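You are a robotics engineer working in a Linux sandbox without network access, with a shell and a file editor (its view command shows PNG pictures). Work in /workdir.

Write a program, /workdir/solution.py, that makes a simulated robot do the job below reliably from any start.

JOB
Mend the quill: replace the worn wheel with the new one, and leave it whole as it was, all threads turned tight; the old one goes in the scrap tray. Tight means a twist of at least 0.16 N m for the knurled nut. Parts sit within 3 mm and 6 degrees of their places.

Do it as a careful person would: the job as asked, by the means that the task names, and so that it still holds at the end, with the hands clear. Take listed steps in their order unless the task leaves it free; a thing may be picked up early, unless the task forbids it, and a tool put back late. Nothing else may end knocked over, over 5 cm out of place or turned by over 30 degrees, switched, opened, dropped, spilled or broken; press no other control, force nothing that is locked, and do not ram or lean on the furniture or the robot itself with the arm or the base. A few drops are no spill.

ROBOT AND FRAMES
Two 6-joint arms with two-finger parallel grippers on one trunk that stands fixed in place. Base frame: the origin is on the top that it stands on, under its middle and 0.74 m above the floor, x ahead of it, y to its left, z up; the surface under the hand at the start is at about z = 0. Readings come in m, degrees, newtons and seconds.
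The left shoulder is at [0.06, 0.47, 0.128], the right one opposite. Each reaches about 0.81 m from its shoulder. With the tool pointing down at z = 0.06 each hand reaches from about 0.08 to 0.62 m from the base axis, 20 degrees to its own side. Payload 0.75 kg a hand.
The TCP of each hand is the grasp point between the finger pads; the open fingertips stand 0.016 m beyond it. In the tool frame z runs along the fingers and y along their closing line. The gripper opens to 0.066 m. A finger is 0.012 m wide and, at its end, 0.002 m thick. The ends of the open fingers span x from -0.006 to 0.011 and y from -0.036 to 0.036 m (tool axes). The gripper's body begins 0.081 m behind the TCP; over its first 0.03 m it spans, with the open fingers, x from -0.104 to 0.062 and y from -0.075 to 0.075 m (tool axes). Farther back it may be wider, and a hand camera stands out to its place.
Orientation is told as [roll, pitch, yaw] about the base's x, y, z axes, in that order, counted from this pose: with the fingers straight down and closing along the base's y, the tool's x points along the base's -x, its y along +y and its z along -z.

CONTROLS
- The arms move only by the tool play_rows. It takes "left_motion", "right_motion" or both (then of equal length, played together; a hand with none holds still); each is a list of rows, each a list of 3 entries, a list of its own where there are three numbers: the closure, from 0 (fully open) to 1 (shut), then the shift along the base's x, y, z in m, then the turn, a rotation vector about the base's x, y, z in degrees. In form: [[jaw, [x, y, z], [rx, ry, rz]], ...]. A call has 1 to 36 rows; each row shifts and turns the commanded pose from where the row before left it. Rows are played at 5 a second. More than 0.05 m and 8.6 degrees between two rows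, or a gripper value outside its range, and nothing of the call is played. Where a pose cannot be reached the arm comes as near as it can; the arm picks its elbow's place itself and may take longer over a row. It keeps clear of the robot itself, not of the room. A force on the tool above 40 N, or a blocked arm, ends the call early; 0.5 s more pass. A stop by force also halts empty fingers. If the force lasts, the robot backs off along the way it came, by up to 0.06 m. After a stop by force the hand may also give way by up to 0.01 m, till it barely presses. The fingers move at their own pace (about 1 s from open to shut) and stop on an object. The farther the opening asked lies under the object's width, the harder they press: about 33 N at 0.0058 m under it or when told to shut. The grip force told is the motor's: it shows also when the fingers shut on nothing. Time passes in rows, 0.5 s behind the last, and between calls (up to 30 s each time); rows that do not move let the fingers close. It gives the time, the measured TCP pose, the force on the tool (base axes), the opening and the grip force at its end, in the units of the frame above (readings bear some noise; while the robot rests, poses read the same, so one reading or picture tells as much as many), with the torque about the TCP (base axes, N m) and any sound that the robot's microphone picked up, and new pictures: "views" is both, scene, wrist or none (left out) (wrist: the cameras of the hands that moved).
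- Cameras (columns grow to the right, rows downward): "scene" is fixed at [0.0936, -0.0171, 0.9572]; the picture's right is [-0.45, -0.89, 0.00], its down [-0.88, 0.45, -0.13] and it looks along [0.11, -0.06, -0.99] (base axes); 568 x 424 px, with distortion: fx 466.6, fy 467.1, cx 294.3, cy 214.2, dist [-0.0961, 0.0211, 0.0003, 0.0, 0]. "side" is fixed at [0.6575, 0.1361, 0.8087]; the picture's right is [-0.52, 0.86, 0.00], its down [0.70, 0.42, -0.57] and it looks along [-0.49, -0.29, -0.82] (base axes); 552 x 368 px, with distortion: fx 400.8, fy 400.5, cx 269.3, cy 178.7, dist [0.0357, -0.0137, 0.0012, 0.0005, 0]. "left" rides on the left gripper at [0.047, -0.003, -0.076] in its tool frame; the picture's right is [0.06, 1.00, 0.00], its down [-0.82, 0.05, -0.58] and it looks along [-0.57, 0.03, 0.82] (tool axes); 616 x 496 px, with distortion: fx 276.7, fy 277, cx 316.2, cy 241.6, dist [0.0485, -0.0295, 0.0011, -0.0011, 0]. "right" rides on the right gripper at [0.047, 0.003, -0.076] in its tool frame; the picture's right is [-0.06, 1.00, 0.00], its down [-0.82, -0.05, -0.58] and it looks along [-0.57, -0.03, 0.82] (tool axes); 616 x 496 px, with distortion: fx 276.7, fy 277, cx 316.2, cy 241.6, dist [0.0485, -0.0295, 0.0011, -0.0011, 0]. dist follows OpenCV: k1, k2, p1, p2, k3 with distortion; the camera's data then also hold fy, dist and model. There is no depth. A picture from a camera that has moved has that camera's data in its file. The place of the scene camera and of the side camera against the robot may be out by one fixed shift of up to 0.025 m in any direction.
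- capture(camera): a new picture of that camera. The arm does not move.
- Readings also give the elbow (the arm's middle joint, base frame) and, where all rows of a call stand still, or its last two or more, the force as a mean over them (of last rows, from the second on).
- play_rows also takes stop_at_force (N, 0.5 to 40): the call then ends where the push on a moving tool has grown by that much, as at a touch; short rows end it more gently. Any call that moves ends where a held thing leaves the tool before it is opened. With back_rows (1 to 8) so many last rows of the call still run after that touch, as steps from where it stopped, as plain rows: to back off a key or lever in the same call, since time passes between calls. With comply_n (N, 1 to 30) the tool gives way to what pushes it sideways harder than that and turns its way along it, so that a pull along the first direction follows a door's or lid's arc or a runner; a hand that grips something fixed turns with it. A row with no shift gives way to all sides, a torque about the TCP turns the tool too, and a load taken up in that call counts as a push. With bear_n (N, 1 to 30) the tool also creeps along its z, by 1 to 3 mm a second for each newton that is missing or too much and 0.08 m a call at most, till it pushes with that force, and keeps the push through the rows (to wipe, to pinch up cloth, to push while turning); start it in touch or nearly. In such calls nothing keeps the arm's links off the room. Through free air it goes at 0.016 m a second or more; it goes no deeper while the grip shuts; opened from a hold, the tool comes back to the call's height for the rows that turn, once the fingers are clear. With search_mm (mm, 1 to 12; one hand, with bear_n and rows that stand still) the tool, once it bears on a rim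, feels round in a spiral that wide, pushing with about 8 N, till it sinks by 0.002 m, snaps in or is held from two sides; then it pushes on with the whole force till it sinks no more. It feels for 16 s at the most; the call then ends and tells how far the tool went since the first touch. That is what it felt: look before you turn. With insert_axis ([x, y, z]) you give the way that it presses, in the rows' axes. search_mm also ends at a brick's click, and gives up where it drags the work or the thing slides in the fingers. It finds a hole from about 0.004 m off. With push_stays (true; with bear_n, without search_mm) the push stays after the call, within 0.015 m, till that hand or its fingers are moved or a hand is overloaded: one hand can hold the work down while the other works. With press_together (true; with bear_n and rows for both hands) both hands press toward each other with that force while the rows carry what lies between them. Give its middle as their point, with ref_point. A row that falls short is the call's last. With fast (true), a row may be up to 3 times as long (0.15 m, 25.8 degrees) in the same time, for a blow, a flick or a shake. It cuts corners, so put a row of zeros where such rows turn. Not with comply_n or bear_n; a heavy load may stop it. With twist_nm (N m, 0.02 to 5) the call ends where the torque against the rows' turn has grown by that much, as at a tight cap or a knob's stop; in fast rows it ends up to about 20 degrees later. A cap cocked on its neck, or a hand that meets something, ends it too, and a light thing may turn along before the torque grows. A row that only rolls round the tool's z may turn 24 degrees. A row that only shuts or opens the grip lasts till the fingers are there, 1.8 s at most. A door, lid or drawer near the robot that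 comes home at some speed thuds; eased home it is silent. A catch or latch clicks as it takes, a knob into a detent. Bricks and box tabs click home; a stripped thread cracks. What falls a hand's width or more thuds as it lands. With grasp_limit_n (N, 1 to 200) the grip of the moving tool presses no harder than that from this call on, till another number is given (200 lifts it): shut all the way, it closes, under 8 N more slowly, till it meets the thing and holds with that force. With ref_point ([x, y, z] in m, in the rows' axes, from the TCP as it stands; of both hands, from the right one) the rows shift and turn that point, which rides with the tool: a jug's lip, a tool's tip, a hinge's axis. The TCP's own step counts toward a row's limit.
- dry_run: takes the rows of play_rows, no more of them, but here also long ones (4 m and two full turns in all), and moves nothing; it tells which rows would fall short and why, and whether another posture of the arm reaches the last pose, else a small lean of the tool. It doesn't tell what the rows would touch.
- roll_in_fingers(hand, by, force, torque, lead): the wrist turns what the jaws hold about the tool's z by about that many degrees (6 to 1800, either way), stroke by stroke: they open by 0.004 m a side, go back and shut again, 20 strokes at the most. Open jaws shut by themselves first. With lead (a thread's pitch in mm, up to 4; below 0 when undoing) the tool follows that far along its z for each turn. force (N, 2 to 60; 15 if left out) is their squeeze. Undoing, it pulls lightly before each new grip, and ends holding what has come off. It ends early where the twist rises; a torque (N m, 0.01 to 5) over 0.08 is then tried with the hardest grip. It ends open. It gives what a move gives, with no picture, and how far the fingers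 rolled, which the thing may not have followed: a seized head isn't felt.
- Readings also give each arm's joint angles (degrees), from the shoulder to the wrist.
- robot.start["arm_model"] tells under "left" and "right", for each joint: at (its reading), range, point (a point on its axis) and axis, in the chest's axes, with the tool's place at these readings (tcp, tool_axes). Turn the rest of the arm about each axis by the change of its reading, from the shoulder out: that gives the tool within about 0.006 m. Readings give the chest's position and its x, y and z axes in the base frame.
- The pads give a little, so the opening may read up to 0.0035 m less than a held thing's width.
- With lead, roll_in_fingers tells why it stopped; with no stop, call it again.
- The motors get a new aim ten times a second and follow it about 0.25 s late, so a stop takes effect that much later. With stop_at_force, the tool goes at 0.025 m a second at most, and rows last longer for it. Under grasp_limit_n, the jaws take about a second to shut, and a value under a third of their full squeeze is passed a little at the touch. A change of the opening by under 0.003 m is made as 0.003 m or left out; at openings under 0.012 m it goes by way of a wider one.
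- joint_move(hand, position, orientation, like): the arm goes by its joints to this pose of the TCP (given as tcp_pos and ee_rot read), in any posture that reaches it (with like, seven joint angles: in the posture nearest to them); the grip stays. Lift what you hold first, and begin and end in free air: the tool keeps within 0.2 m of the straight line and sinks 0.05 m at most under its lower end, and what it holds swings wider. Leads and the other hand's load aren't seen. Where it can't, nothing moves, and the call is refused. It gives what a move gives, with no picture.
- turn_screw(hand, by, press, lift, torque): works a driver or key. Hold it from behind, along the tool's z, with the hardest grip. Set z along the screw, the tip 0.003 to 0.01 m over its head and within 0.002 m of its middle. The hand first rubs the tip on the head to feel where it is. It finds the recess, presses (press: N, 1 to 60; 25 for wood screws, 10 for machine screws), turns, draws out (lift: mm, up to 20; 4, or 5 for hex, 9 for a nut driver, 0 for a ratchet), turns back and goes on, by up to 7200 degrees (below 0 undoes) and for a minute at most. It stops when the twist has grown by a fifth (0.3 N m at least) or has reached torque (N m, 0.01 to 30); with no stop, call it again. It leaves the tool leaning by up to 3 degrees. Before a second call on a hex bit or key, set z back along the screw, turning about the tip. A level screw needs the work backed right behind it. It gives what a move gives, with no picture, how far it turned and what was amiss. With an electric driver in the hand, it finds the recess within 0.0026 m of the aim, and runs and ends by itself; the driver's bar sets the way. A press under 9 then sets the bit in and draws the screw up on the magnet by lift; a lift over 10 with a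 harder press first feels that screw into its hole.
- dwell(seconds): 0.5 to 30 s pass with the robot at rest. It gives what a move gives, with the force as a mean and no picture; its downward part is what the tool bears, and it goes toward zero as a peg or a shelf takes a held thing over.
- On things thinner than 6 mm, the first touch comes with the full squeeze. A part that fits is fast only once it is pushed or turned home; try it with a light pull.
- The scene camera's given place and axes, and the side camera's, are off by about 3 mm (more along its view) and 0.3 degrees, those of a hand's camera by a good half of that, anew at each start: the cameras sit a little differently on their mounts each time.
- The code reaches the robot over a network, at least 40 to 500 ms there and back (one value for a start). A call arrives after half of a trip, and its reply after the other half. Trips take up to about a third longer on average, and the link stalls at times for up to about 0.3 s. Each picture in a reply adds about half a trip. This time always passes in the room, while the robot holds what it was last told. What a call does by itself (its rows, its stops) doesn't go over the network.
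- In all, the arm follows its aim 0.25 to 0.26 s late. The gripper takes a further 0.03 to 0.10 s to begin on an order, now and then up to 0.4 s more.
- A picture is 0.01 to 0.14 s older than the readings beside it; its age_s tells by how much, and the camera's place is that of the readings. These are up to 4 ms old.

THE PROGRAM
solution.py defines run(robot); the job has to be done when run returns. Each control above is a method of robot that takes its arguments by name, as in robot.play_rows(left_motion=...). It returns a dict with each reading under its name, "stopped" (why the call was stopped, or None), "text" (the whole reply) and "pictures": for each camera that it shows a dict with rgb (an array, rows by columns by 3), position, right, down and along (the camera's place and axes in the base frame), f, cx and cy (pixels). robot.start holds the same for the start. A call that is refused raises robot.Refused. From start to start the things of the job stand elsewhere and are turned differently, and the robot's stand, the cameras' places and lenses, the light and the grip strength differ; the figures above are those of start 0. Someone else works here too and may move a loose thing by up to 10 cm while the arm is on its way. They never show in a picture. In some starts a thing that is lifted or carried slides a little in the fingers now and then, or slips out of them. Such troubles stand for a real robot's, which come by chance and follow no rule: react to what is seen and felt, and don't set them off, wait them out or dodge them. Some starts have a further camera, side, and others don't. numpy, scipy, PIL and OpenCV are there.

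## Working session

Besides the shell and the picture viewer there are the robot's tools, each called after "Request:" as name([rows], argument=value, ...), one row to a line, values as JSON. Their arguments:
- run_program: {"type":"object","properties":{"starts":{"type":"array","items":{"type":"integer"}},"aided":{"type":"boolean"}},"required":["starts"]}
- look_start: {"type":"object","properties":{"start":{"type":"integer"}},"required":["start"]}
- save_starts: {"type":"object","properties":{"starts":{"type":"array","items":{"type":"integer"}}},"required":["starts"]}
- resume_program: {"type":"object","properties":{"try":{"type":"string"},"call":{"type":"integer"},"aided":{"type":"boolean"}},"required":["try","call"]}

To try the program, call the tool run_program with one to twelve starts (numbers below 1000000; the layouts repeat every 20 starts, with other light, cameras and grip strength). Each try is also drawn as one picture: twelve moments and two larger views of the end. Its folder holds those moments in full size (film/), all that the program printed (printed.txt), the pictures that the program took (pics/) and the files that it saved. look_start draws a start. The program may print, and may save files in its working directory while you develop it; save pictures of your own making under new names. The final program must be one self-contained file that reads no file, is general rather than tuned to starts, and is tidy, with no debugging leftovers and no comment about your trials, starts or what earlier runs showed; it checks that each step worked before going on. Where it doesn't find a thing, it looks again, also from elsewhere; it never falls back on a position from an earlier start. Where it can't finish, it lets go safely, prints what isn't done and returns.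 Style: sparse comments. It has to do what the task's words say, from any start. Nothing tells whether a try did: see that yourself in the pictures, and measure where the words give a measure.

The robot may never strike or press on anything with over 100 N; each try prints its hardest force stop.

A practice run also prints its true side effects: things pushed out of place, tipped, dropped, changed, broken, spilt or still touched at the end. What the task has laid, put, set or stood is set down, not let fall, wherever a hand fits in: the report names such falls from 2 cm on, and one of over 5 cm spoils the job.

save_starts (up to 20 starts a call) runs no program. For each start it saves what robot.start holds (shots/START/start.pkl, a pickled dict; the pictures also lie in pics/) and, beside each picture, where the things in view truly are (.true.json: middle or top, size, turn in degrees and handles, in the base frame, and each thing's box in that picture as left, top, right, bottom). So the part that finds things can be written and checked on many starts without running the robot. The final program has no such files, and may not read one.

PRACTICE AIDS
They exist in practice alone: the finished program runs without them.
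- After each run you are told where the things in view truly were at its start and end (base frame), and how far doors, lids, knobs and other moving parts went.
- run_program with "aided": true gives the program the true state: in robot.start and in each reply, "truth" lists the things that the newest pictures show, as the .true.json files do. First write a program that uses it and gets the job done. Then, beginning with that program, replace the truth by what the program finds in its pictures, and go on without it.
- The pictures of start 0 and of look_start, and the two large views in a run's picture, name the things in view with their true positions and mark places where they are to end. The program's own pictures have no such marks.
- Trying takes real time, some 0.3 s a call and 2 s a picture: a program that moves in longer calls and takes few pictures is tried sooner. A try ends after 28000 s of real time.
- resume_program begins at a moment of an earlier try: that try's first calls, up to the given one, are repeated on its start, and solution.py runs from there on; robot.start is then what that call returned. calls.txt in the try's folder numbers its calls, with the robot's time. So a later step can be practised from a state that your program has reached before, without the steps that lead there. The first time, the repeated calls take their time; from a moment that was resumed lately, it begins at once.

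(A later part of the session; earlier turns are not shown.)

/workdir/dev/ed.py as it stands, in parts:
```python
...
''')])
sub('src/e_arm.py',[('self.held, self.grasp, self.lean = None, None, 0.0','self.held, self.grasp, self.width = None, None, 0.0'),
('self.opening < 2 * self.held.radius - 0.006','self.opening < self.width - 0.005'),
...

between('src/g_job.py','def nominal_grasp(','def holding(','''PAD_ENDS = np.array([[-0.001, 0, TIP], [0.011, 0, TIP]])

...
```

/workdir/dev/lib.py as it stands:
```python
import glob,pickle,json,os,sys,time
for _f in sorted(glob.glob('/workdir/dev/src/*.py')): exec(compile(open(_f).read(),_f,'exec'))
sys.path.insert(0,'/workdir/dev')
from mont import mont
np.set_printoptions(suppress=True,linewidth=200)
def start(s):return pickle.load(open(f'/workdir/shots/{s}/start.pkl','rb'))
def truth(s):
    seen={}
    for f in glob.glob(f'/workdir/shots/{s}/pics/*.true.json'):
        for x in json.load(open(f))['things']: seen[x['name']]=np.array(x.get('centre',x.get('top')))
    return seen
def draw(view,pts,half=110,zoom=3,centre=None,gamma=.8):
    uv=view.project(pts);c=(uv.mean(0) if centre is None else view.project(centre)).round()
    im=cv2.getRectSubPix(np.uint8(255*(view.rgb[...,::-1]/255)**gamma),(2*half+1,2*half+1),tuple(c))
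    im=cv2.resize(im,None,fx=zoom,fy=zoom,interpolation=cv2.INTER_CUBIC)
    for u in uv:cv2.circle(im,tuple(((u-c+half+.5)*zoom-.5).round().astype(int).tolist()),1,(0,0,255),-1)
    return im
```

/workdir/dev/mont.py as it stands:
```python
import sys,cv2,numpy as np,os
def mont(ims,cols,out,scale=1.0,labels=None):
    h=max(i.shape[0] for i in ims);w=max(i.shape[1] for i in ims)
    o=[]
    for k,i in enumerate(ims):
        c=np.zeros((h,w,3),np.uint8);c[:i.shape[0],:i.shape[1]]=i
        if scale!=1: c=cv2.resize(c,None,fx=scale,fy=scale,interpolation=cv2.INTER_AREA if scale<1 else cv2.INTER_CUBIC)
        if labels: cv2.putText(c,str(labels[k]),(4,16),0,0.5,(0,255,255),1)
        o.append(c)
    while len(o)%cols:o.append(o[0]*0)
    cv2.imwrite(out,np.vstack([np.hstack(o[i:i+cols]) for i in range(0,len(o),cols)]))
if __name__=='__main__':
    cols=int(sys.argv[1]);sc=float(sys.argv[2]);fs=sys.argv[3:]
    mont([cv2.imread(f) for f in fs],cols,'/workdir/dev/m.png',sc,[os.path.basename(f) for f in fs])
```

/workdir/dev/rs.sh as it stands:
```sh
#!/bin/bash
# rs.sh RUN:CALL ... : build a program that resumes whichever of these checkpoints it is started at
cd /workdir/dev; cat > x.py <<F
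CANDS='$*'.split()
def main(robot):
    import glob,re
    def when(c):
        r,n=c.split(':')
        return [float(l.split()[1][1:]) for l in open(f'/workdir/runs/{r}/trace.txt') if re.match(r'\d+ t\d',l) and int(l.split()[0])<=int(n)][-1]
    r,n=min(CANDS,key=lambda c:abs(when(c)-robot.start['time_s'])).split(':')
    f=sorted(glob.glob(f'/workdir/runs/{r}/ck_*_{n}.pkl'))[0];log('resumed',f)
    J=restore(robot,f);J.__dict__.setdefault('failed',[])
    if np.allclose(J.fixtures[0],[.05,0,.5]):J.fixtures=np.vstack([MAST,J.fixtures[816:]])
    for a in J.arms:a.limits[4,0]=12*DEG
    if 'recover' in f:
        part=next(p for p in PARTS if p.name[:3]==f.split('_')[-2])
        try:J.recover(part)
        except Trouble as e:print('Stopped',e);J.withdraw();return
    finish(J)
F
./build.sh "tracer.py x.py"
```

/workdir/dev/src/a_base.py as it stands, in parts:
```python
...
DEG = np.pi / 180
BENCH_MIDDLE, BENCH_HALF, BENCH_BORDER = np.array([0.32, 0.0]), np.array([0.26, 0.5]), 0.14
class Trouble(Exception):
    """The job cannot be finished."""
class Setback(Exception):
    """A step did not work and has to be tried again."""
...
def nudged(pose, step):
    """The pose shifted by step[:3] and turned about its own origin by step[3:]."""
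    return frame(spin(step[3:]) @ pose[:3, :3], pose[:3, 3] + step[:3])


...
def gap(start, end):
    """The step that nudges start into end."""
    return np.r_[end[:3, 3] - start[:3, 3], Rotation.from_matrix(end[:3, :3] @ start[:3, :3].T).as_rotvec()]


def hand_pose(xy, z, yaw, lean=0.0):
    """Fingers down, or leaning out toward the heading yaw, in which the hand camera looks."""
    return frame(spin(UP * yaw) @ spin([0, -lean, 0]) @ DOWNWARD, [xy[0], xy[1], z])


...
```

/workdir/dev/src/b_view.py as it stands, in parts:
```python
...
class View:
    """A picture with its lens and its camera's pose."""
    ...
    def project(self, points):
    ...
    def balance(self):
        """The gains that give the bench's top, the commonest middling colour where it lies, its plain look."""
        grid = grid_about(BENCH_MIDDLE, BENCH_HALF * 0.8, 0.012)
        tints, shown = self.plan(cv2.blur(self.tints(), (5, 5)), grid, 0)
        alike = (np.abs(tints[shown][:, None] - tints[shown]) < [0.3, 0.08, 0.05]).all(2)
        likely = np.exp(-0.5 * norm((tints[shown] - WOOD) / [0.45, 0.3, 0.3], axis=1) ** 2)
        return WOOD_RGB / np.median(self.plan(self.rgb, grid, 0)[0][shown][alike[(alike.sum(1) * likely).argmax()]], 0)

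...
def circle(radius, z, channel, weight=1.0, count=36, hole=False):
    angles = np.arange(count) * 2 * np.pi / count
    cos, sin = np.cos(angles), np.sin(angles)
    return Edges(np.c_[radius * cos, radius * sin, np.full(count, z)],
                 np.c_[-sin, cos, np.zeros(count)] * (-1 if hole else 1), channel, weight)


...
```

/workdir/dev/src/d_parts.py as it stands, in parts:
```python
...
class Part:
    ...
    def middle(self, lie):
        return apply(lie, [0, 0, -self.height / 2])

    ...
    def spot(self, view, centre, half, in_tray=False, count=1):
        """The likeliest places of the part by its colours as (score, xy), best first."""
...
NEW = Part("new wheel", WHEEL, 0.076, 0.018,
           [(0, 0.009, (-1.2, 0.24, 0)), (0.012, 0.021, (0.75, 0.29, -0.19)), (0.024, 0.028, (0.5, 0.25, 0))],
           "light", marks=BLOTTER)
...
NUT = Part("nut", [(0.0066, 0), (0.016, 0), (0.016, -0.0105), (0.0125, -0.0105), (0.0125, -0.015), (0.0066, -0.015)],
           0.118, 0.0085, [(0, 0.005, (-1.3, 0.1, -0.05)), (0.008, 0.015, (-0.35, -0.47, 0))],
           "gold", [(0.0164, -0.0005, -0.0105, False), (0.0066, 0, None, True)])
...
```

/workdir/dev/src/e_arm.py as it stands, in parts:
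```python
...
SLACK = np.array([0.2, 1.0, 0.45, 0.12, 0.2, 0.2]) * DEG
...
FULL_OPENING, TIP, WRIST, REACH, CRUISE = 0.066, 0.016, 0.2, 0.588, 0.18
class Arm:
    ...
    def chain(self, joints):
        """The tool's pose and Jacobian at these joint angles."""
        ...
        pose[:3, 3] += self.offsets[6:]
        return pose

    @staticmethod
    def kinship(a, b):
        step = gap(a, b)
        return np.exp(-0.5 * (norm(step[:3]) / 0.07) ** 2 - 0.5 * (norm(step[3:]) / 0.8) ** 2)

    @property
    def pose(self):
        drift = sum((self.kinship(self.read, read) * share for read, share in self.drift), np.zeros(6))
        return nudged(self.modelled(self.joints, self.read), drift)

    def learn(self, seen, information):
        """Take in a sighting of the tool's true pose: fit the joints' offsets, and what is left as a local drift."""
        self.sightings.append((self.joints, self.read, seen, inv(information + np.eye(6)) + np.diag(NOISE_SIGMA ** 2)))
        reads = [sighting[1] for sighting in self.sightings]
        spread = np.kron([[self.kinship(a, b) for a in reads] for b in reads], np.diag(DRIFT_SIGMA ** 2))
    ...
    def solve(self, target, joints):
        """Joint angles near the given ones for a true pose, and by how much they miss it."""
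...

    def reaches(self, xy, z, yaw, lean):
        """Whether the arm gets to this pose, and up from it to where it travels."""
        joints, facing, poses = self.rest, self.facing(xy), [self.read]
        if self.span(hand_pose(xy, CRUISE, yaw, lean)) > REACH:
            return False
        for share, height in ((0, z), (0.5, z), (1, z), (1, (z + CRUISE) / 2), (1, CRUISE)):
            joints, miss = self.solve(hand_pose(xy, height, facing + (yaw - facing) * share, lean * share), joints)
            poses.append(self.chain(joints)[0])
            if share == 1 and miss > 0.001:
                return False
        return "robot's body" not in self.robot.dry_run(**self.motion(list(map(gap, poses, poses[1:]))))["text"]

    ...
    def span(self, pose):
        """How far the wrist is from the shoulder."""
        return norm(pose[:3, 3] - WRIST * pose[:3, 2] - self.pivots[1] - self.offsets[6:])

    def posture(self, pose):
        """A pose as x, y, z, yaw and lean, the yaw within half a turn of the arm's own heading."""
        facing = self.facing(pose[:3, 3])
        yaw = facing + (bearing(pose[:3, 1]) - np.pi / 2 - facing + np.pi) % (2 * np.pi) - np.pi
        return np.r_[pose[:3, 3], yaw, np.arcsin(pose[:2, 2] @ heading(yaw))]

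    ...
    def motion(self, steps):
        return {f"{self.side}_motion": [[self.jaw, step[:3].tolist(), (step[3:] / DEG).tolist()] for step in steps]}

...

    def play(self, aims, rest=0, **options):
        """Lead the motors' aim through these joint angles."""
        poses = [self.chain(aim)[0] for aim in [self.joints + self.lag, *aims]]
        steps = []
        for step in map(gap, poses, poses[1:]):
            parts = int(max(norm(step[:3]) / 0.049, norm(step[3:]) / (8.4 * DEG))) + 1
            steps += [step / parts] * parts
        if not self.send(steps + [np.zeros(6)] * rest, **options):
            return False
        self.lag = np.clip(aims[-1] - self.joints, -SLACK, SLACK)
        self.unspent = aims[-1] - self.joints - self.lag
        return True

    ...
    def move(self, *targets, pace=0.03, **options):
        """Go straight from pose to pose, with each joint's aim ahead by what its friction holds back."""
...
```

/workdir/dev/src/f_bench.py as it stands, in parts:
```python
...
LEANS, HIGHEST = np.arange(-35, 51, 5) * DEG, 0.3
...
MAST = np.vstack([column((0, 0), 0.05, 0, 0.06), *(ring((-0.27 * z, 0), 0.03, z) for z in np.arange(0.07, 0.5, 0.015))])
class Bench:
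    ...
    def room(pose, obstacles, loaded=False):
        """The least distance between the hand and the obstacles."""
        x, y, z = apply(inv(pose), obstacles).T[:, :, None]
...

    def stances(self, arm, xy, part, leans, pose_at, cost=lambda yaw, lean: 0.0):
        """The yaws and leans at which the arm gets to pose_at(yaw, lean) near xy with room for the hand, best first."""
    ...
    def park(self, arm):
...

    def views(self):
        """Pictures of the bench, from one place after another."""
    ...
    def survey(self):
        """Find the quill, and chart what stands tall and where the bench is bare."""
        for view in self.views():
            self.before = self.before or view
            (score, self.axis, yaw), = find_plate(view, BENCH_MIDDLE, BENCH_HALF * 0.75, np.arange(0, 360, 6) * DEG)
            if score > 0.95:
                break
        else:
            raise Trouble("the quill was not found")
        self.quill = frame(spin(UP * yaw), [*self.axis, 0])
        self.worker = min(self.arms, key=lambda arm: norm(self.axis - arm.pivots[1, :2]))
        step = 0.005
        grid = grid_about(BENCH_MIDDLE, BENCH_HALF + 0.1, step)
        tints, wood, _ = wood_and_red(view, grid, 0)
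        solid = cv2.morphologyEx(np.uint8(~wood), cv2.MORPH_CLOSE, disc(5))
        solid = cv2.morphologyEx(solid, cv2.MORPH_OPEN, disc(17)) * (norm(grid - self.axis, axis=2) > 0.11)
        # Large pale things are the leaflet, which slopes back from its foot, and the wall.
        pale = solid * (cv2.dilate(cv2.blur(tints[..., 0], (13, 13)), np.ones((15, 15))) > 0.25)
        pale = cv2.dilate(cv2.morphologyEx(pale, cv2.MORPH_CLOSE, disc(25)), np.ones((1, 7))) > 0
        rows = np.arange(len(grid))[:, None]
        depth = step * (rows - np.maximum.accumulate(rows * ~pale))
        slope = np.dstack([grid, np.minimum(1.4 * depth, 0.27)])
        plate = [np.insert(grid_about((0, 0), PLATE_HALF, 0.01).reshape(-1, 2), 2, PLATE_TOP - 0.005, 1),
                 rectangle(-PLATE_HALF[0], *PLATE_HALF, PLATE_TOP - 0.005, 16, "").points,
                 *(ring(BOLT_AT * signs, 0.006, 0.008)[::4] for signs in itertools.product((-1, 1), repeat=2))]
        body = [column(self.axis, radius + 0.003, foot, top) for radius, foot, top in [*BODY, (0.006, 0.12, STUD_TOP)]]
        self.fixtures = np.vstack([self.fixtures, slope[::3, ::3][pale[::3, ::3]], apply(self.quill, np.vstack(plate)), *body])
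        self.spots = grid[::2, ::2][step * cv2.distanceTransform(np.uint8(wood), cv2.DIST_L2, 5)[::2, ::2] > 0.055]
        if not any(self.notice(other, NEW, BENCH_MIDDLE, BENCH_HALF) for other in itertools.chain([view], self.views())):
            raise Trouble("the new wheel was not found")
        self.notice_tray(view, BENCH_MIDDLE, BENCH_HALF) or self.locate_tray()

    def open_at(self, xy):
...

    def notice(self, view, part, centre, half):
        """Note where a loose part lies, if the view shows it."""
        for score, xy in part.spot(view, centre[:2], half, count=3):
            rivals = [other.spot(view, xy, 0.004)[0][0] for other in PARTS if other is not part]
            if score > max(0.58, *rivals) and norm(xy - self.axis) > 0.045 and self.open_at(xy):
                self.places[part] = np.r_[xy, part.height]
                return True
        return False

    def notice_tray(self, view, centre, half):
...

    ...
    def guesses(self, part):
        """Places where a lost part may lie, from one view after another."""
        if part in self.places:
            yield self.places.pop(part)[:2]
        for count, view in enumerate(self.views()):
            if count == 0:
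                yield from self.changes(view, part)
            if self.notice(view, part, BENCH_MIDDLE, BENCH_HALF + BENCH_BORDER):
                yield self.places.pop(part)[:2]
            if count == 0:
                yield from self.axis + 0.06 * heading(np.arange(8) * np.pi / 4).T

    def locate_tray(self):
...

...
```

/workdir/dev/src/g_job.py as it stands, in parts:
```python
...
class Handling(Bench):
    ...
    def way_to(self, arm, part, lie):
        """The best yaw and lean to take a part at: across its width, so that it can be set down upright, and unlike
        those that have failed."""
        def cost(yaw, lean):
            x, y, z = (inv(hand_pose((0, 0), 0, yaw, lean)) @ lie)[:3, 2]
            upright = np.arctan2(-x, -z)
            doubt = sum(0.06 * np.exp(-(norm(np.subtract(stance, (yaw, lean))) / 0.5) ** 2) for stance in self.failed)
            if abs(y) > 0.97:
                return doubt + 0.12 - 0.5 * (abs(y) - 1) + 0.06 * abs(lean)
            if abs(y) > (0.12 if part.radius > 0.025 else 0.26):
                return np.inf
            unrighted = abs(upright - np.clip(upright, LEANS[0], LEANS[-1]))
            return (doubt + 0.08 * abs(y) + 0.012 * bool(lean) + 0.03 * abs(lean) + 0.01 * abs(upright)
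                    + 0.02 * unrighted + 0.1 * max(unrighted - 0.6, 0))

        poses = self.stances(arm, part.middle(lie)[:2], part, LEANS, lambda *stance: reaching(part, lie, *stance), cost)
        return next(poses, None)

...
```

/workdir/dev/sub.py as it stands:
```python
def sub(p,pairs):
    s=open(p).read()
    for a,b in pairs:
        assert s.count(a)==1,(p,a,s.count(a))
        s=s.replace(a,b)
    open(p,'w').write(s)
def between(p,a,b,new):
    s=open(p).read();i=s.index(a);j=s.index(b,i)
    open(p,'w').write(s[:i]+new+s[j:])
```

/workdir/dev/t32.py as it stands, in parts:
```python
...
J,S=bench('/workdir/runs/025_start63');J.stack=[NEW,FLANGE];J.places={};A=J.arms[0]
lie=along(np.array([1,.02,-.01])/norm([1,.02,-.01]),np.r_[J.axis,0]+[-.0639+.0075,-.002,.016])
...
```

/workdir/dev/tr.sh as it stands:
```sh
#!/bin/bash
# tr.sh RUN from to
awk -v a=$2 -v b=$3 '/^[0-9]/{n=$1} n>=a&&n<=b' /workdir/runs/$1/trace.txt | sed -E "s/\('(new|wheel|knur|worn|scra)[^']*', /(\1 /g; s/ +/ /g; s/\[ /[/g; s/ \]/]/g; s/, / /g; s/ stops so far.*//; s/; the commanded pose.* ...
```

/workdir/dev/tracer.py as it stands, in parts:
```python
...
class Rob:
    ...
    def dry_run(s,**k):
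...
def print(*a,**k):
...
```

View /workdir/runs/037_start70/film.png

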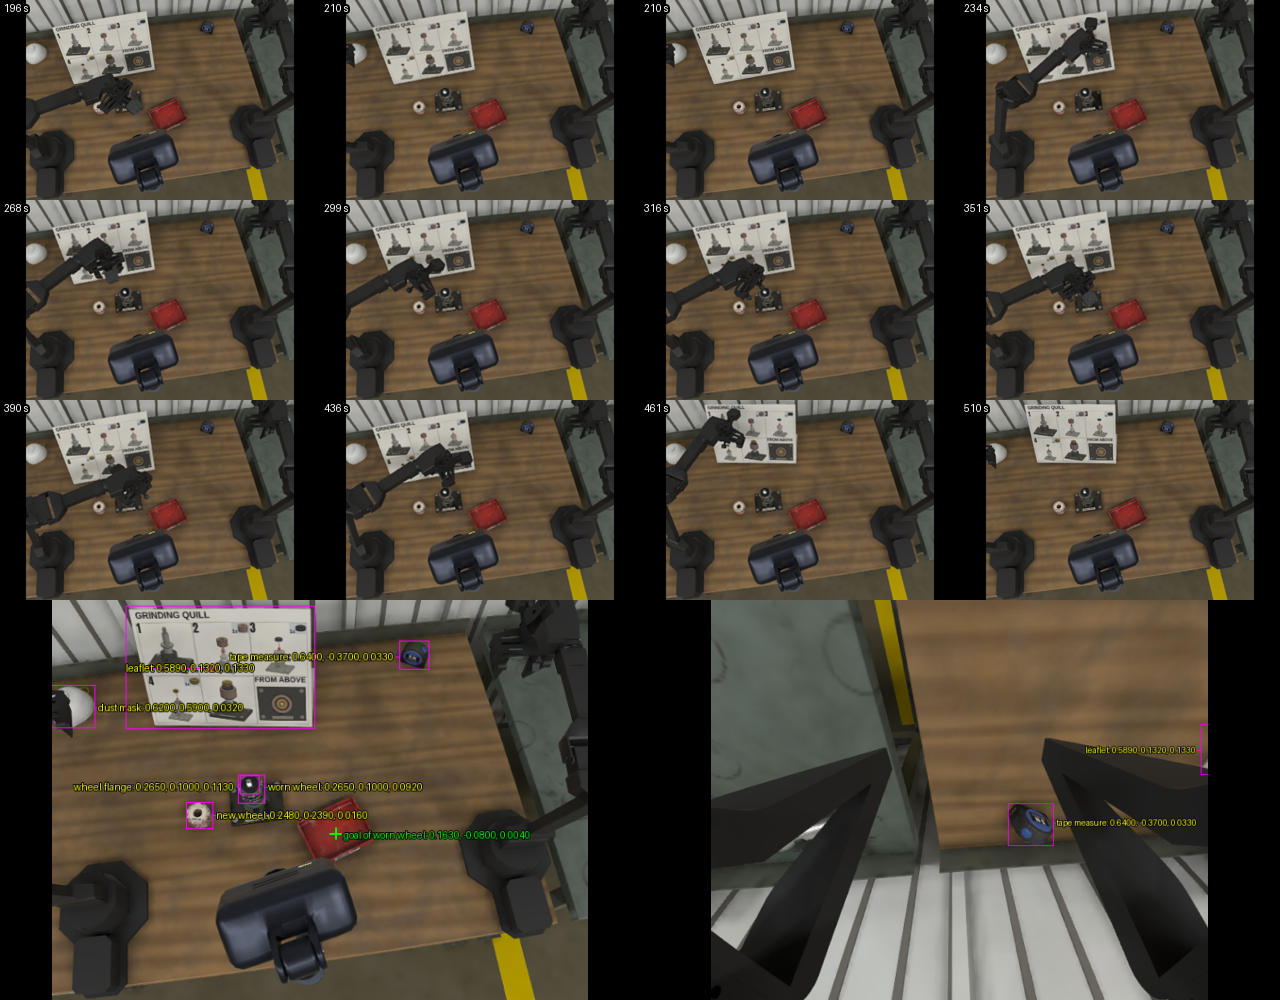

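```bash
cd /workdir; bash dev/tr.sh 036_start74 545 640 330 | grep -v 'truth\|learn\|sight\| dry \|lower.move\|settle' | sed -E 's/ F \[[^]]*\] Tz [-0-9.]+//; s/left hand out of reach, approached as far as the arm can//' | cut -c1-215 | head -40; cd dev; cat > t33.py <<'F'
from lib import *
S=pickle.load(open('/workdir/runs/037_start70/shots.pkl','rb'));ims=[]
for s in S:
    if s['n'] in (369,371,373,382):
        v=View(s['pic']);v=View(s['pic'],v.balance());v.pose=s['cam'];im=np.ascontiguousarray(s['pic']['rgb'][...,::-1]);p=v.project(np.array([-.019,.116,.015]))
        print(s['n'],p,NUT.spot(v,(-.019,.116),.02),NUT.spot(v,BENCH_MIDDLE,BENCH_HALF+.14,count=3))
        cv2.circle(im,tuple(map(int,p)),25,(0,0,255),1);ims.append(im)
mont(ims,2,'m.png',.7,['']*4)
F
python3 t33.py
```

```text
567 t616 l fit_on.fetch.locate.grip tcp [-310. 67.2 37.1] yaw -94 tilt [-2.5 -42.9] op 0.0658 0.0 
568 t620 l fetch.locate.travel.move tcp [-89.6 183. 290.1] yaw -57 tilt [30.3 -47.3] op 0.0658 0.0 left hand out of reach approached as far as the arm can=row 15 (row 15: joint 4 at its end (1 is at the shoulder); s
!!! Trying again: the left arm was held up on its way
=== checkpoint recover_nut_568 call 568
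569 t626 l check.inspect.travel.move tcp [-0.9 -4.4 173.5] yaw -62 tilt [-1.9 -1.] op 0.0658 0.1 
 travel miss [-0.86 -4.35 -6.46 -1.06 1.85 -1.58]
 fit nut moved [-0.33 0.08 -4.98 0. 0. -0.] share 0.17
571 t628 l check.inspect.travel.move tcp [1.3 -3.9 179.2] yaw -62 tilt [-2.1 -0.8] op 0.0658 0.1 
 travel miss [1.32 -3.9 -0.78 -1.52 1.68 -41.23]
 fit nut moved [-0.2 0.09 -4.07 0. -0. 0.] share 0.17
 inspect nut None
573 t633 l views.park.travel.move tcp [115.9 392.9 248.7] yaw 2 tilt [1.7 -1.7] op 0.0658 0.0 
 travel miss [-5.99 17.45 -1.32 -1.75 -1.68 2.51]
574 capture
 changes [array([-306. 66.])]
598 t639 l recover.locate.grip tcp [116.6 394. 249.7] yaw 3 tilt [1.8 -1.7] op 0.0658 0.0 
599 t647 l recover.locate.travel.move tcp [-207. 97.3 193.8] yaw -138 tilt [-2. -5.3] op 0.0658 0.0 
600 t649 l recover.locate.travel.move tcp [-281.9 36.3 178.2] yaw -178 tilt [-3.1 -4.6] op 0.0658 0.0 
 travel miss [4.45 -14.28 3.23 -3.3 4.59 40.06]
601 t650 l recover.locate.look tcp [-282.3 35.8 178.3] yaw -178 tilt [-3.1 -4.6] op 0.0658 0.1 
602 t652 l recover.locate.travel.move tcp [-297.1 87.3 178.8] yaw -109 tilt [-1.9 1.1] op 0.0658 0.0 
 travel miss [1.11 -2.43 3.78 1.14 1.89 -0.69]
603 t653 l recover.locate.look tcp [-297.1 88. 178.5] yaw -109 tilt [-1.8 1.2] op 0.0658 0.1 
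604 t657 l recover.locate.travel.move tcp [-297.2 87.3 178.3] yaw -108 tilt [-1.8 1.3] op 0.0658 0.1 
 travel miss [33.75 22.08 3.29 -0.89 2.45 -109.97]
605 t658 l recover.locate.look tcp [-297.3 87.2 178.4] yaw -108 tilt [-1.8 1.3] op 0.0658 0.1 
 lie nut mid [-306.4 65.9 9.4] axis [-0. -0. -1.] tilt 180 score 2.40
=== checkpoint fit_on_nut_605 call 605
629 t665 l fit_on.fetch.locate.grip tcp [-297.5 86.2 178.6] yaw -108 tilt [-1.9 1.2] op 0.0658 0.1 
630 t668 l fetch.locate.travel.move tcp [-272.2 44.2 166.1] yaw -102 tilt [-2.1 0.5] op 0.0658 0.1 
 travel miss [10.4 -13.82 -8.94 2.16 1.19 96.34]
631 t669 l fit_on.fetch.locate.look tcp [-272.3 44. 166.2] yaw -102 tilt [-2.2 0.4] op 0.0658 0.1 
632 t670 l fetch.locate.travel.move tcp [-272.2 43.7 166.4] yaw -102 tilt [-2.1 0.4] op 0.0658 0.1 
633 t671 l fetch.locate.travel.move tcp [-272.2 43.4 166.4] yaw -102 tilt [-2.2 0.3] op 0.0658 0.1 stopped in row 3 (left hand): the arm was blocked
!!! Trying again: the left arm was held up on its way
=== checkpoint recover_nut_633 call 633
634 t672 l check.inspect.travel.move tcp [-273.9 41.7 178.1] yaw -102 tilt [-2.3 -0.1] op 0.0658 0.1
635 t673 l check.inspect.travel.move tcp [-274.1 41.4 179.] yaw -102 tilt [-2.3 -0.1] op 0.0658 0.0 left hand out of reach approached as far as the arm can=row 1 (row 1: joint 4 6 at its end (1 is at the shoulder); 
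!!! Trying again: the left arm was held up on its way
=== checkpoint recover_nut_635 call 635
369 [27.67114083 44.34055024] [(np.float32(0.32296145), array([0.001, 0.136]))] [(np.float32(0.47065806), array([0.72 , 0.081])), (np.float32(0.37870172), array([0.015, 0.148])), (np.float32(0.3614493), array([ 0.586, -0.04 ]))]
371 [190.8289871  172.45988902] [(np.float32(0.4777392), array([-0.008,  0.13 ]))] [(np.float32(0.4777392), array([-0.008,  0.13 ])), (np.float32(0.26301274), array([-0.006, -0.456])), (np.float32(0.24518141), array([0.268, 0.249]))]
373 [ 50.50683947 -82.4154411 ] [(np.float32(-0.0), array([-0.039,  0.096]))] [(np.float32(0.2939004), array([0.077, 0.023])), (np.float32(0.2813284), array([ 0.668, -0.385])), (np.float32(0.2584579), array([-0.009, -0.45 ]))]
382 [434.58990824 303.5794155 ] [(np.float32(0.06832387), array([-0.011,  0.119]))] [(np.float32(0.32156768), array([0.713, 0.531])), (np.float32(0.31906846), array([0.636, 0.065])), (np.float32(0.2988677), array([0.017, 0.409]))]
```

View /workdir/dev/m.png

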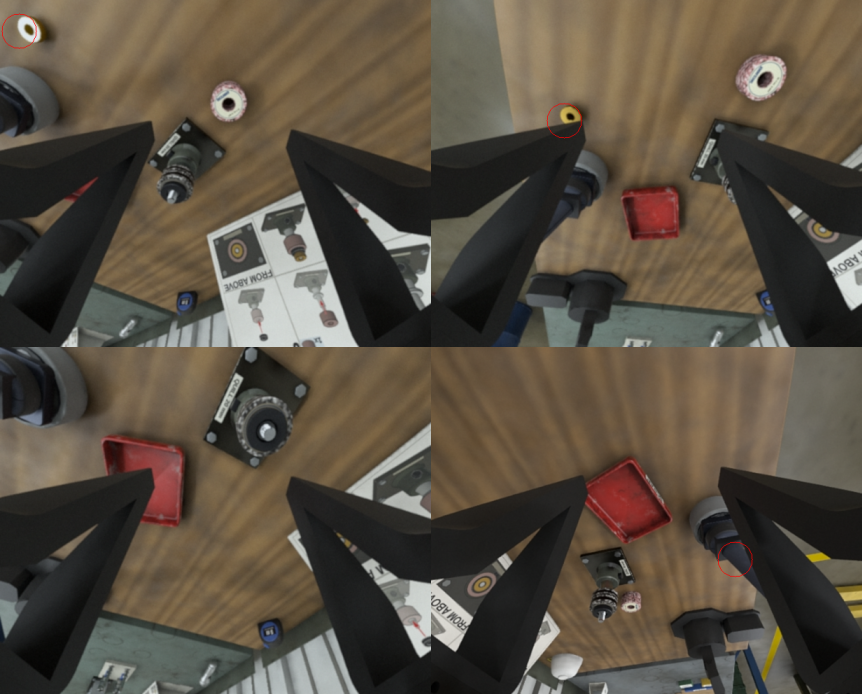

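```bash
cd /workdir; python3 - <<'F'
import pickle,numpy as np
np.set_printoptions(suppress=True,linewidth=200)
M=pickle.load(open('runs/036_start74/moves.pkl','rb'))
M=[m for m in M if m['side']=='left' and 'travel' in m['tag']]
for m in M[-22:]:print(m['tag'][:28].ljust(28),np.degrees(m['q0']).round(),'aim',np.degrees(m['aims'][-1]).round(),'got',np.degrees(m['q1']).round())
F
bash dev/tr.sh 036_start74 520 566 330 | grep -v 'truth\|learn\|sight\| dry ' | sed -E 's/ F \[[^]]*\] Tz [-0-9.]+//' | cut -c1-130 | tail -22
```

```text
fetch.locate.travel.move     [60. 12. 83.  2. 84. -5.] aim [ 104.   -4.  106.    2.   78. -119.] got [ 104.   -4.  105.    4.   81. -119.]
fetch.locate.travel.move     [ 104.   -4.  105.    3.   81. -119.] aim [108. -12. 114.   2.  78.  -4.] got [109. -11. 111.   0.  80.  -4.]
fetch.locate.travel.move     [109. -11. 112.   0.  80.  -4.] aim [112.  -4. 106.   2.  78. 109.] got [112.  -4. 105.   1.  79. 110.]
check.inspect.travel.move    [104.   5.  95.  12.  96.  25.] aim [60. 13. 83.  2. 84. -5.] got [60. 13. 83.  2. 84. -5.]
check.inspect.travel.move    [60. 14. 83.  2. 84. -5.] aim [60. 11. 84.  2. 84. 35.] got [61. 12. 83.  1. 84. 36.]
views.park.travel.move       [61. 12. 83.  1. 84. 36.] aim [-2. -5. 93.  3. 93. -6.] got [-2. -6. 92.  4. 94. -6.]
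recover.locate.travel.move   [-2. -6. 92.  4. 94. -6.] aim [ 104.   -4.  106.    2.   78. -119.] got [ 103.   -3.  105.    4.   80. -120.]
recover.locate.travel.move   [ 103.   -3.  105.    4.   80. -120.] aim [108. -12. 113.   2.  78.  -5.] got [108. -10. 112.   1.  80.  -4.]
recover.locate.travel.move   [108. -11. 112.   1.  80.  -4.] aim [112.  -4. 106.   2.  78. 109.] got [112.  -3. 105.   1.  79. 110.]
fetch.locate.travel.move     [112.  -3. 104.   1.  80. 110.] aim [ 104.   -5.  107.    2.   78. -119.] got [ 104.   -4.  106.    1.   80. -118.]
fetch.locate.travel.move     [ 104.   -4.  106.    1.   80. -118.] aim [108. -12. 113.   2.  78.  -5.] got [109. -10. 111.   0.  81.  -4.]
fetch.locate.travel.move     [109. -10. 111.   0.  81.  -4.] aim [112.  -4. 106.   2.  78. 109.] got [112.  -4. 105.   2.  79. 110.]
fetch.pick.travel.move       [112.  -4. 105.   2.  80. 110.] aim [122. -19. 155. -93.  21. 111.] got [121. -20. 154. -85.  20. 102.]
fetch.pick.travel.move       [121. -20. 154. -85.  20. 102.] aim [ 122.   -4.  156. -125.   27.  145.] got [ 122.   -4.  156. -124.   27.  145.]
check.inspect.travel.move    [  61.  -76.  168. -162.   14.  159.] aim [61. 14. 83.  2. 84. -5.] got [  60.   13.   83. -176.  -84.  173.]
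check.inspect.travel.move    [  60.   13.   83. -176.  -84.  173.] aim [60. 11. 84.  2. 84. 35.] got [  59.   13.   82. -176.  -85.  173.]
views.park.travel.move       [  59.   13.   82. -176.  -85.  173.] aim [-2. -5. 93.  2. 93. -6.] got [  -6.   -8.   96. -176.  -91.  172.]
recover.locate.travel.move   [  -6.   -8.   95. -176.  -91.  172.] aim [ 104.   -4.  106.    2.   78. -119.] got [ 101.   -6.  107. -176.  -74.   98.]
recover.locate.travel.move   [ 101.   -6.  107. -176.  -74.   98.] aim [108. -12. 114.   2.  78.  -4.] got [ 106.  -11.  112. -176.  -80.  172.]
recover.locate.travel.move   [ 106.  -11.  112. -176.  -80.  173.] aim [112.  -4. 106.   2.  78. 110.] got [ 106.  -11.  112. -176.  -80.  173.]
fetch.locate.travel.move     [ 106.  -11.  112. -176.  -80.  173.] aim [103.  -6. 108.   2.  78. -99.] got [ 100.   -4.  107. -176.  -77.  173.]
check.inspect.travel.move    [ 100.   -4.  105. -175.  -79.  173.] aim [60. 13. 83.  2. 84. -5.] got [  59.   12.   83. -175.  -84.  173.]
531 t581 l fit_on.fetch.locate.grip tcp [-333.6 60.5 173.9] yaw 2 tilt [1.4 0.9] op 0.0658 0.2 
532 t587 l fetch.locate.travel.move tcp [-287.2 52.5 171.1] yaw -218 tilt [1.5 2.3] op 0.0658 0.1 
 travel miss [-0.32 2.86 -3.9 2.29 -1.47 0.43]
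533 t588 l fit_on.fetch.locate.look tcp [-286.7 52.4 170.9] yaw -218 tilt [1.5 2.3] op 0.0658 0.1 
534 t592 l fetch.locate.travel.move tcp [-297.3 88.1 180.4] yaw -109 tilt [2.2 1.] op 0.0658 0.1 
 travel miss [1.44 -0.72 5.39 1. -2.17 -0.31]
535 t593 l fit_on.fetch.locate.look tcp [-297.3 88.2 180.4] yaw -108 tilt [2.2 1.] op 0.0658 0.1 
536 t596 l fetch.locate.travel.move tcp [-331.3 62.6 173.2] yaw 2 tilt [1. 1.1] op 0.0658 0.1 
 travel miss [0.21 -1.75 -1.77 1.09 -1.02 -0.06]
537 t597 l fit_on.fetch.locate.look tcp [-331.5 62.4 173.4] yaw 2 tilt [1. 1.1] op 0.0658 0.0 
 lie nut mid [-307. 65.3 6.6] axis [0. -0. 1.] tilt 0 score 2.45
 way_to [-93. 50.]
539 t601 l fit_on.fetch.pick.grip tcp [-332.2 62.1 174.1] yaw 2 tilt [1.2 0.9] op 0.0538 0.2 
540 t606 l fetch.pick.travel.move tcp [-304.5 73.7 94.8] yaw -93 tilt [-2.6 -43.1] op 0.0538 0.1 
 travel miss [2.2 3.05 4.54 1.14 0.37 0.12]
541 t606 l fit_on.fetch.pick.look tcp [-304.3 74.2 94.4] yaw -94 tilt [-2.8 -43.1] op 0.0538 0.1 
 lie nut mid [-310.3 58.9 6.9] axis [-0.01 -0.1 -1.] tilt 174 score 1.62
542 t608 l fetch.pick.travel.move tcp [-310.9 65.1 39.9] yaw -93 tilt [-2.5 -43.2] op 0.0538 0.2 
 travel miss [-0.8 1.53 -3.69 0.88 -0.2 -0.16]
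543 t609 l fit_on.fetch.pick.look tcp [-311.4 65.5 39.5] yaw -94 tilt [-2.7 -43.3] op 0.0538 0.1 
 lie nut mid [-308.6 52.7 5.4] axis [-0.03 -0.15 -0.99] tilt 171 score 0.74
```

```bash
cd /workdir/dev; python3 - <<'F'
from sub import *
between('src/e_arm.py',"    def reaches(self","    @property\n    def lean",'''    def follow(self, targets, joints, start, pace):
        """The joint angles on the straight way from start through the targets, and how far they stray from it."""
        way, worst = [joints], 0.0
        for origin, target in zip((start, *targets), targets):
            step = gap(origin, target)
            count = int(max(norm(step[:3]) / pace, norm(step[3:]) / (8 * DEG))) + 1
            for share in np.arange(1, count + 1) / count:
                joints, miss = self.solve(nudged(origin, step * share), joints)
                way, worst = way + [joints], max(worst, miss)
        return np.array(way), worst

    def hindrance(self, way):
        """What the robot has against a way through these joint angles."""
        poses = [self.read] + [self.chain(joints)[0] for joints in way[::-(len(way) // 36 + 1)][::-1]]
        text = self.robot.dry_run(**self.motion(list(map(gap, poses, poses[1:]))))["text"]
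        return text if "fall short" in text else ""

    def can_go(self, targets):
        way, miss = self.follow(targets, self.joints, self.pose, 0.04)
        return miss < 0.002 and not self.hindrance(way[1:])

    def reaches(self, xy, z, yaw, lean):
        """Whether the arm gets to this pose, and up from it to where it travels."""
        joints, facing, way = self.rest, self.facing(xy), []
        if self.span(hand_pose(xy, CRUISE, yaw, lean)) > REACH:
            return False
        for turned, leaning, height in ((0, 0, z), (0.5, 0.5, z), (1, 1, z), (1, 1, (z + CRUISE) / 2), (1, 1, CRUISE)):
            joints, miss = self.solve(hand_pose(xy, height, facing + (yaw - facing) * turned, lean * leaning), joints)
            way.append(joints)
            if turned == 1 and miss > 0.001:
                return False
        return "robot's body" not in self.hindrance(way)

''')
sub('src/e_arm.py',[("for turned, leaning, height in ((0, 0, z), (0.5, 0.5, z), (1, 1, z), (1, 1, (z + CRUISE) / 2), (1, 1, CRUISE)):","for share, height in ((0, z), (0.5, z), (1, z), (1, (z + CRUISE) / 2), (1, CRUISE)):"),
("* turned, lean * leaning)","* share, lean * share)"),("if turned == 1","if share == 1")])
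F
sed -n '/    def move(self/,/    def lower/p' src/e_arm.py; sed -n '/    def travel(self/,/    def park/p' src/f_bench.py
```

```text
    def move(self, *targets, pace=0.03, **options):
        """Go straight from pose to pose, with each joint's aim ahead by what its friction holds back."""
        joints, lag, aims = self.joints, self.lag, []
        for start, target in zip((self.pose, *targets), targets):
            step = gap(start, target)
            count = int(max(norm(step[:3]) / pace, norm(step[3:]) / (8 * DEG))) + 1
            for share in np.arange(1, count + 1) / count:
                after = self.solve(nudged(start, step * share), joints)[0]
                urge = np.minimum(np.abs(after - joints) * count / (0.3 * DEG), 1)
                joints, lag = after, lag + (np.sign(after - joints) * SLACK - lag) * urge
                aims.append(joints + lag)
        far = np.abs(joints - self.joints).max() > 5 * DEG
        arrived = self.play(aims, **options)
        if arrived and far:
            self.lag = lag
        return arrived

    def lower(self, target, step=0.003, stay=False):
    def travel(self, arm, target, part=None):
        """Bring the hand to a pose, over whatever is in the way."""
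        start, end, obstacles = arm.posture(arm.pose), arm.posture(target), self.obstacles(but=part)
        count = int(max(norm((end - start)[:2]) / 0.025, abs(end - start)[3:].max() / (16 * DEG))) + 1
        way = [hand_pose(point[:2], *point[2:]) for point in np.linspace(start, end, count + 1)]
        heights = []
        for pose in way:
            usual = max(pose[2, 3], CRUISE)
            clear = (z for z in np.r_[np.arange(pose[2, 3], usual, 0.01), np.arange(usual, HIGHEST, 0.01)]
                     if self.room(raised(pose, z - pose[2, 3]), obstacles, bool(arm.held)) > (0.03 if z < usual else 0.005))
            heights.append(next(clear, usual))
        heights = np.minimum(np.maximum.accumulate(heights), np.maximum.accumulate(heights[::-1])[::-1])
        way = [raised(pose, z - pose[2, 3]) for pose, z in zip(way, heights)]
        if norm((end - start)[:2]) < 0.02 and abs(end - start)[3:].max() < 20 * DEG:
            way = []
        if (way and heights[0] > start[2] + 0.01 and not arm.move(way[0])
                or not arm.move(*way[1:-1], *way[-1:] * bool(heights[-1] > end[2] + 0.005), target, pace=0.04)):
            raise Setback(f"the {arm.side} arm was held up on its way")

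    def park(self, arm):
```

```bash
cd /workdir/dev; python3 - <<'F'
from sub import *
between('src/e_arm.py',"    def follow(self","    def hindrance",'''    def track(self, targets, pace):
        """Step straight from pose to pose; gives the joint angles, their miss, and how many steps their leg has."""
        joints = self.joints
        for start, target in zip((self.pose, *targets), targets):
            step = gap(start, target)
            count = int(max(norm(step[:3]) / pace, norm(step[3:]) / (8 * DEG))) + 1
            for share in np.arange(1, count + 1) / count:
                joints, miss = self.solve(nudged(start, step * share), joints)
                yield joints, miss, count

''')
sub('src/e_arm.py',[("""        way, miss = self.follow(targets, self.joints, self.pose, 0.04)
        return miss < 0.002 and not self.hindrance(way[1:])
""","""        way, misses, _ = zip(*self.track(targets, 0.04))
        return max(misses) < 0.004 and not self.hindrance(way)
"""),
("""        for start, target in zip((self.pose, *targets), targets):
            step = gap(start, target)
            count = int(max(norm(step[:3]) / pace, norm(step[3:]) / (8 * DEG))) + 1
            for share in np.arange(1, count + 1) / count:
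                after = self.solve(nudged(start, step * share), joints)[0]
                urge = np.minimum(np.abs(after - joints) * count / (0.3 * DEG), 1)
                joints, lag = after, lag + (np.sign(after - joints) * SLACK - lag) * urge
                aims.append(joints + lag)
""","""        for after, _, count in self.track(targets, pace):
            urge = np.minimum(np.abs(after - joints) * count / (0.3 * DEG), 1)
            joints, lag = after, lag + (np.sign(after - joints) * SLACK - lag) * urge
            aims.append(joints + lag)
"""),
("    def move(self, *targets, pace=0.03, **options):","    def move(self, *targets, pace=0.03):"),
("        arrived = self.play(aims, **options)","        arrived = self.play(aims)"),
("    def play(self, aims, rest=0, **options):","    def play(self, aims, rest=0):"),
("[np.zeros(6)] * rest, **options):","[np.zeros(6)] * rest):"),
])
between('src/f_bench.py',"    def travel(self","    def park(self",'''    def route(self, arm, postures, part):
        """Poses through these postures, each high enough to clear what is in the way."""
        points, obstacles, heights = [postures[0]], self.obstacles(but=part), []
        for start, end in zip(postures, postures[1:]):
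            count = int(max(norm((end - start)[:2]) / 0.025, abs(end - start)[3:].max() / (16 * DEG))) + 1
            points += list(np.linspace(start, end, count + 1)[1:])
        for x, y, least, yaw, lean in points:
            usual = max(least, CRUISE)
            clear = (z for z in np.r_[np.arange(least, usual, 0.01), np.arange(usual, HIGHEST, 0.01)]
                     if self.room(hand_pose((x, y), z, yaw, lean), obstacles, bool(arm.held)) > (0.03 if z < usual else 0.005))
            heights.append(next(clear, usual))
        heights = np.minimum(np.maximum.accumulate(heights), np.maximum.accumulate(heights[::-1])[::-1])
        return [hand_pose(point[:2], z, *point[3:]) for point, z in zip(points, heights)]

    def travel(self, arm, target, part=None):
        """Bring the hand to a pose; if the arm cannot go directly, the hand is upright on the way."""
        start, end = arm.posture(arm.pose), arm.posture(target)
        upright = [np.r_[x, y, max(z, 0.1), yaw, 0] for x, y, z, yaw, _ in (start, end)]
        for postures in ([start, end], [start, *upright, end]):
            first, *way, last = self.route(arm, postures, part)
            rise = [first] if first[2, 3] > start[2] + 0.01 else []
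            way += [last, target] if last[2, 3] > end[2] + 0.005 else [target]
            if norm((end - start)[:2]) < 0.02 and abs(end - start)[3:].max() < 20 * DEG:
                rise, way = [], [target]
            if arm.can_go(rise + way):
                if all(arm.move(*leg, pace=0.04) for leg in (rise, way) if leg):
                    return
                break
        raise Setback(f"the {arm.side} arm was held up on its way")

''')
# survey split
sub('src/f_bench.py',[
('''        """Find the quill, and chart what stands tall and where the bench is bare."""
''','''        """Find the quill, the new wheel and the tray."""
'''),
("""        self.worker = min(self.arms, key=lambda arm: norm(self.axis - arm.pivots[1, :2]))
        step = 0.005
""",'''        self.chart(view)
        if not any(self.notice(other, NEW, BENCH_MIDDLE, BENCH_HALF) for other in itertools.chain([view], self.views())):
            raise Trouble("the new wheel was not found")
        self.notice_tray(view, BENCH_MIDDLE, BENCH_HALF) or self.locate_tray()
        self.worker = min(self.arms, key=lambda arm: norm(self.axis - arm.pivots[1, :2]))

    def chart(self, view):
        """Note what stands tall and where the bench is bare."""
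        step = 0.005
'''),
("""        self.fixtures = np.vstack([self.fixtures, slope""","""        self.fixtures = np.vstack([MAST, slope"""),
("""> 0.055]
        if not any(self.notice(other, NEW, BENCH_MIDDLE, BENCH_HALF) for other in itertools.chain([view], self.views())):
            raise Trouble("the new wheel was not found")
        self.notice_tray(view, BENCH_MIDDLE, BENCH_HALF) or self.locate_tray()
""","""> 0.055]
"""),
("    def notice(self, view, part, centre, half):","    def notice(self, view, part, centre, half, least=0.58):"),
("score > max(0.58, *rivals)","score > max(least, *rivals)"),
("BENCH_HALF + BENCH_BORDER):\n                yield","BENCH_HALF + BENCH_BORDER, least=0.42):\n                yield"),
])
sub('src/g_job.py',[
("""            return (doubt + 0.08 * abs(y) + 0.012 * bool(lean) + 0.03 * abs(lean) + 0.01 * abs(upright)""",
"""            return (doubt + 0.08 * abs(y) + 0.012 * bool(lean) + (0.03 + remote ** 2) * abs(lean) + 0.01 * abs(upright)"""),
("""        poses = self.stances(arm, part.middle(lie)[:2]""","""        remote = norm(lie[:2, 3] - self.axis) * 1.15
        poses = self.stances(arm, part.middle(lie)[:2]"""),
])
sub('rs.sh',[("""    if np.allclose(J.fixtures[0],[.05,0,.5]):J.fixtures=np.vstack([MAST,J.fixtures[816:]])
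""","""    J.chart(J.before)
""")])
F
python3 - <<'F'
from sub import *
sub('src/g_job.py',[("(0.03 + remote ** 2) * abs(lean)","(0.03 + 1.3 * remote ** 2) * abs(lean)"),(" - self.axis) * 1.15"," - self.axis)")])
F
./rs.sh 025_start63:423 025_start74:86 025_start70:113; python3 t32.py | head -1
```

```text
l 0 -50 [ 23   0 118] R | -52 [  9   0 132] R | -35 [  9   0 132] R | -10 [ -9   0 132] R |   8 [-50 -40   3] R | -15 [-272  -58  130] R
```

Request:
resume_program(try="runs/025_start74", call=86, aided=true)

```text
start 74: the program ran to its end; ended at 716 s after 635 calls; force stops 0; side effects: none; picture: runs/038_start74/film.png
truly, at the start (base frame, m): new wheel middle [0.297, 0.291, 0.016], turned -51.0 degrees; wheel flange middle [0.265, 0.1, 0.113], turned -90.0 degrees; knurled nut middle [0.265, 0.1, 0.126], turned -90.0 degrees; worn wheel middle [0.265, 0.1, 0.092], turned -90.0 degrees; scrap tray top [0.401, -0.159, 0.004], turned -66.0 degrees; scrap tray middle [0.401, -0.159, 0.013], turned -66.0 degrees; leaflet middle [0.557, 0.215, 0.133], turned -78.0 degrees
truly, at the end (base frame, m): new wheel middle [0.265, 0.1, 0.092], turned -75.0 degrees; wheel flange middle [0.265, 0.1, 0.113], turned -92.0 degrees; knurled nut middle [0.132, 0.105, 0.008], turned 138.0 degrees; worn wheel middle [0.399, -0.159, 0.02], turned -133.0 degrees; scrap tray top [0.402, -0.158, 0.004], turned -65.0 degrees; dust mask middle [0.62, 0.59, 0.032], turned -65.0 degrees; leaflet middle [0.557, 0.215, 0.133], turned -78.0 degrees; tape measure middle [0.64, -0.37, 0.033], turned -120.0 degrees; scrap tray middle [0.402, -0.158, 0.013], turned -65.0 degrees; torch middle [0.63, -0.78, 0.022], turned -78.0 degrees
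Trying again: the nut slipped out of the fingers
Trying again: the left arm was held up on its way
Trying again: the left arm was held up on its way
Trying again: the left arm was held up on its way
Trying again: the left arm was held up on its way
Trying again: the left arm was held up on its way
Trying again: the left arm was held up on its way
Trying again: the left arm was held up on its way
Trying again: the left arm was held up on its way
Trying again: the left arm was held up on its way
Trying again: the left arm was held up on its way
Trying again: the left arm was held up on its way
Trying again: the left arm was held up on its way
Trying again: the left arm was held up on its way
Trying again: the left arm was held up on its way
Trying again: the left arm was held up on its way
Trying again: the left arm was held up on its way
Trying again: the left arm was held up on its way
Trying again: the left arm was held up on its way
Trying again: the left arm was held up on its way
Trying again: the left arm was held up on its way
Trying again: the left arm was held up on its way
Trying again: the left arm was held up on its way
Trying again: the left arm was held up on its way
Trying again: the left arm was held up on its way
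Trying again: the left arm was held up on its way
Trying again: the left arm was held up on its way
Trying again: the left arm was held up on its way
Trying again: the left arm was held up on its way
Trying again: the left arm was held up on its way
Trying again: the left arm was held up on its way
Trying again: the left arm was held up on its way
Trying again: the left arm was held up on its way
Trying again: the left arm was held up on its way
Stopped too many setbacks
['fitting the nut', 'tightening the nut']
```

Request:
resume_program(try="runs/025_start70", call=113, aided=true)

```text
start 70: the program ran to its end; ended at 1033 s after 1166 calls; force stops 0; side effects: none; picture: runs/039_start70/film.png
truly, at the start (base frame, m): new wheel middle [0.248, 0.239, 0.016], turned 79.0 degrees; wheel flange middle [0.265, 0.1, 0.113], turned -90.0 degrees; knurled nut middle [0.265, 0.1, 0.126], turned -90.0 degrees; worn wheel middle [0.265, 0.1, 0.092], turned -90.0 degrees; scrap tray top [0.163, -0.08, 0.004], turned -71.0 degrees; leaflet middle [0.509, 0.166, 0.133], turned -86.0 degrees
truly, at the end (base frame, m): new wheel middle [0.265, 0.1, 0.092], turned 115.0 degrees; wheel flange middle [0.265, 0.1, 0.113], turned -87.0 degrees; knurled nut middle [-0.019, 0.116, 0.008], turned -7.0 degrees; worn wheel middle [0.162, -0.074, 0.02], turned -128.0 degrees; scrap tray top [0.164, -0.077, 0.004], turned -71.0 degrees; dust mask middle [0.62, 0.59, 0.032], turned -65.0 degrees; tape measure middle [0.64, -0.37, 0.033], turned -120.0 degrees; leaflet middle [0.509, 0.166, 0.133], turned -86.0 degrees
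Trying again: the new wheel could not be made out
Stopped the nut lies where no hand gets at it
['fitting the nut', 'tightening the nut']
```

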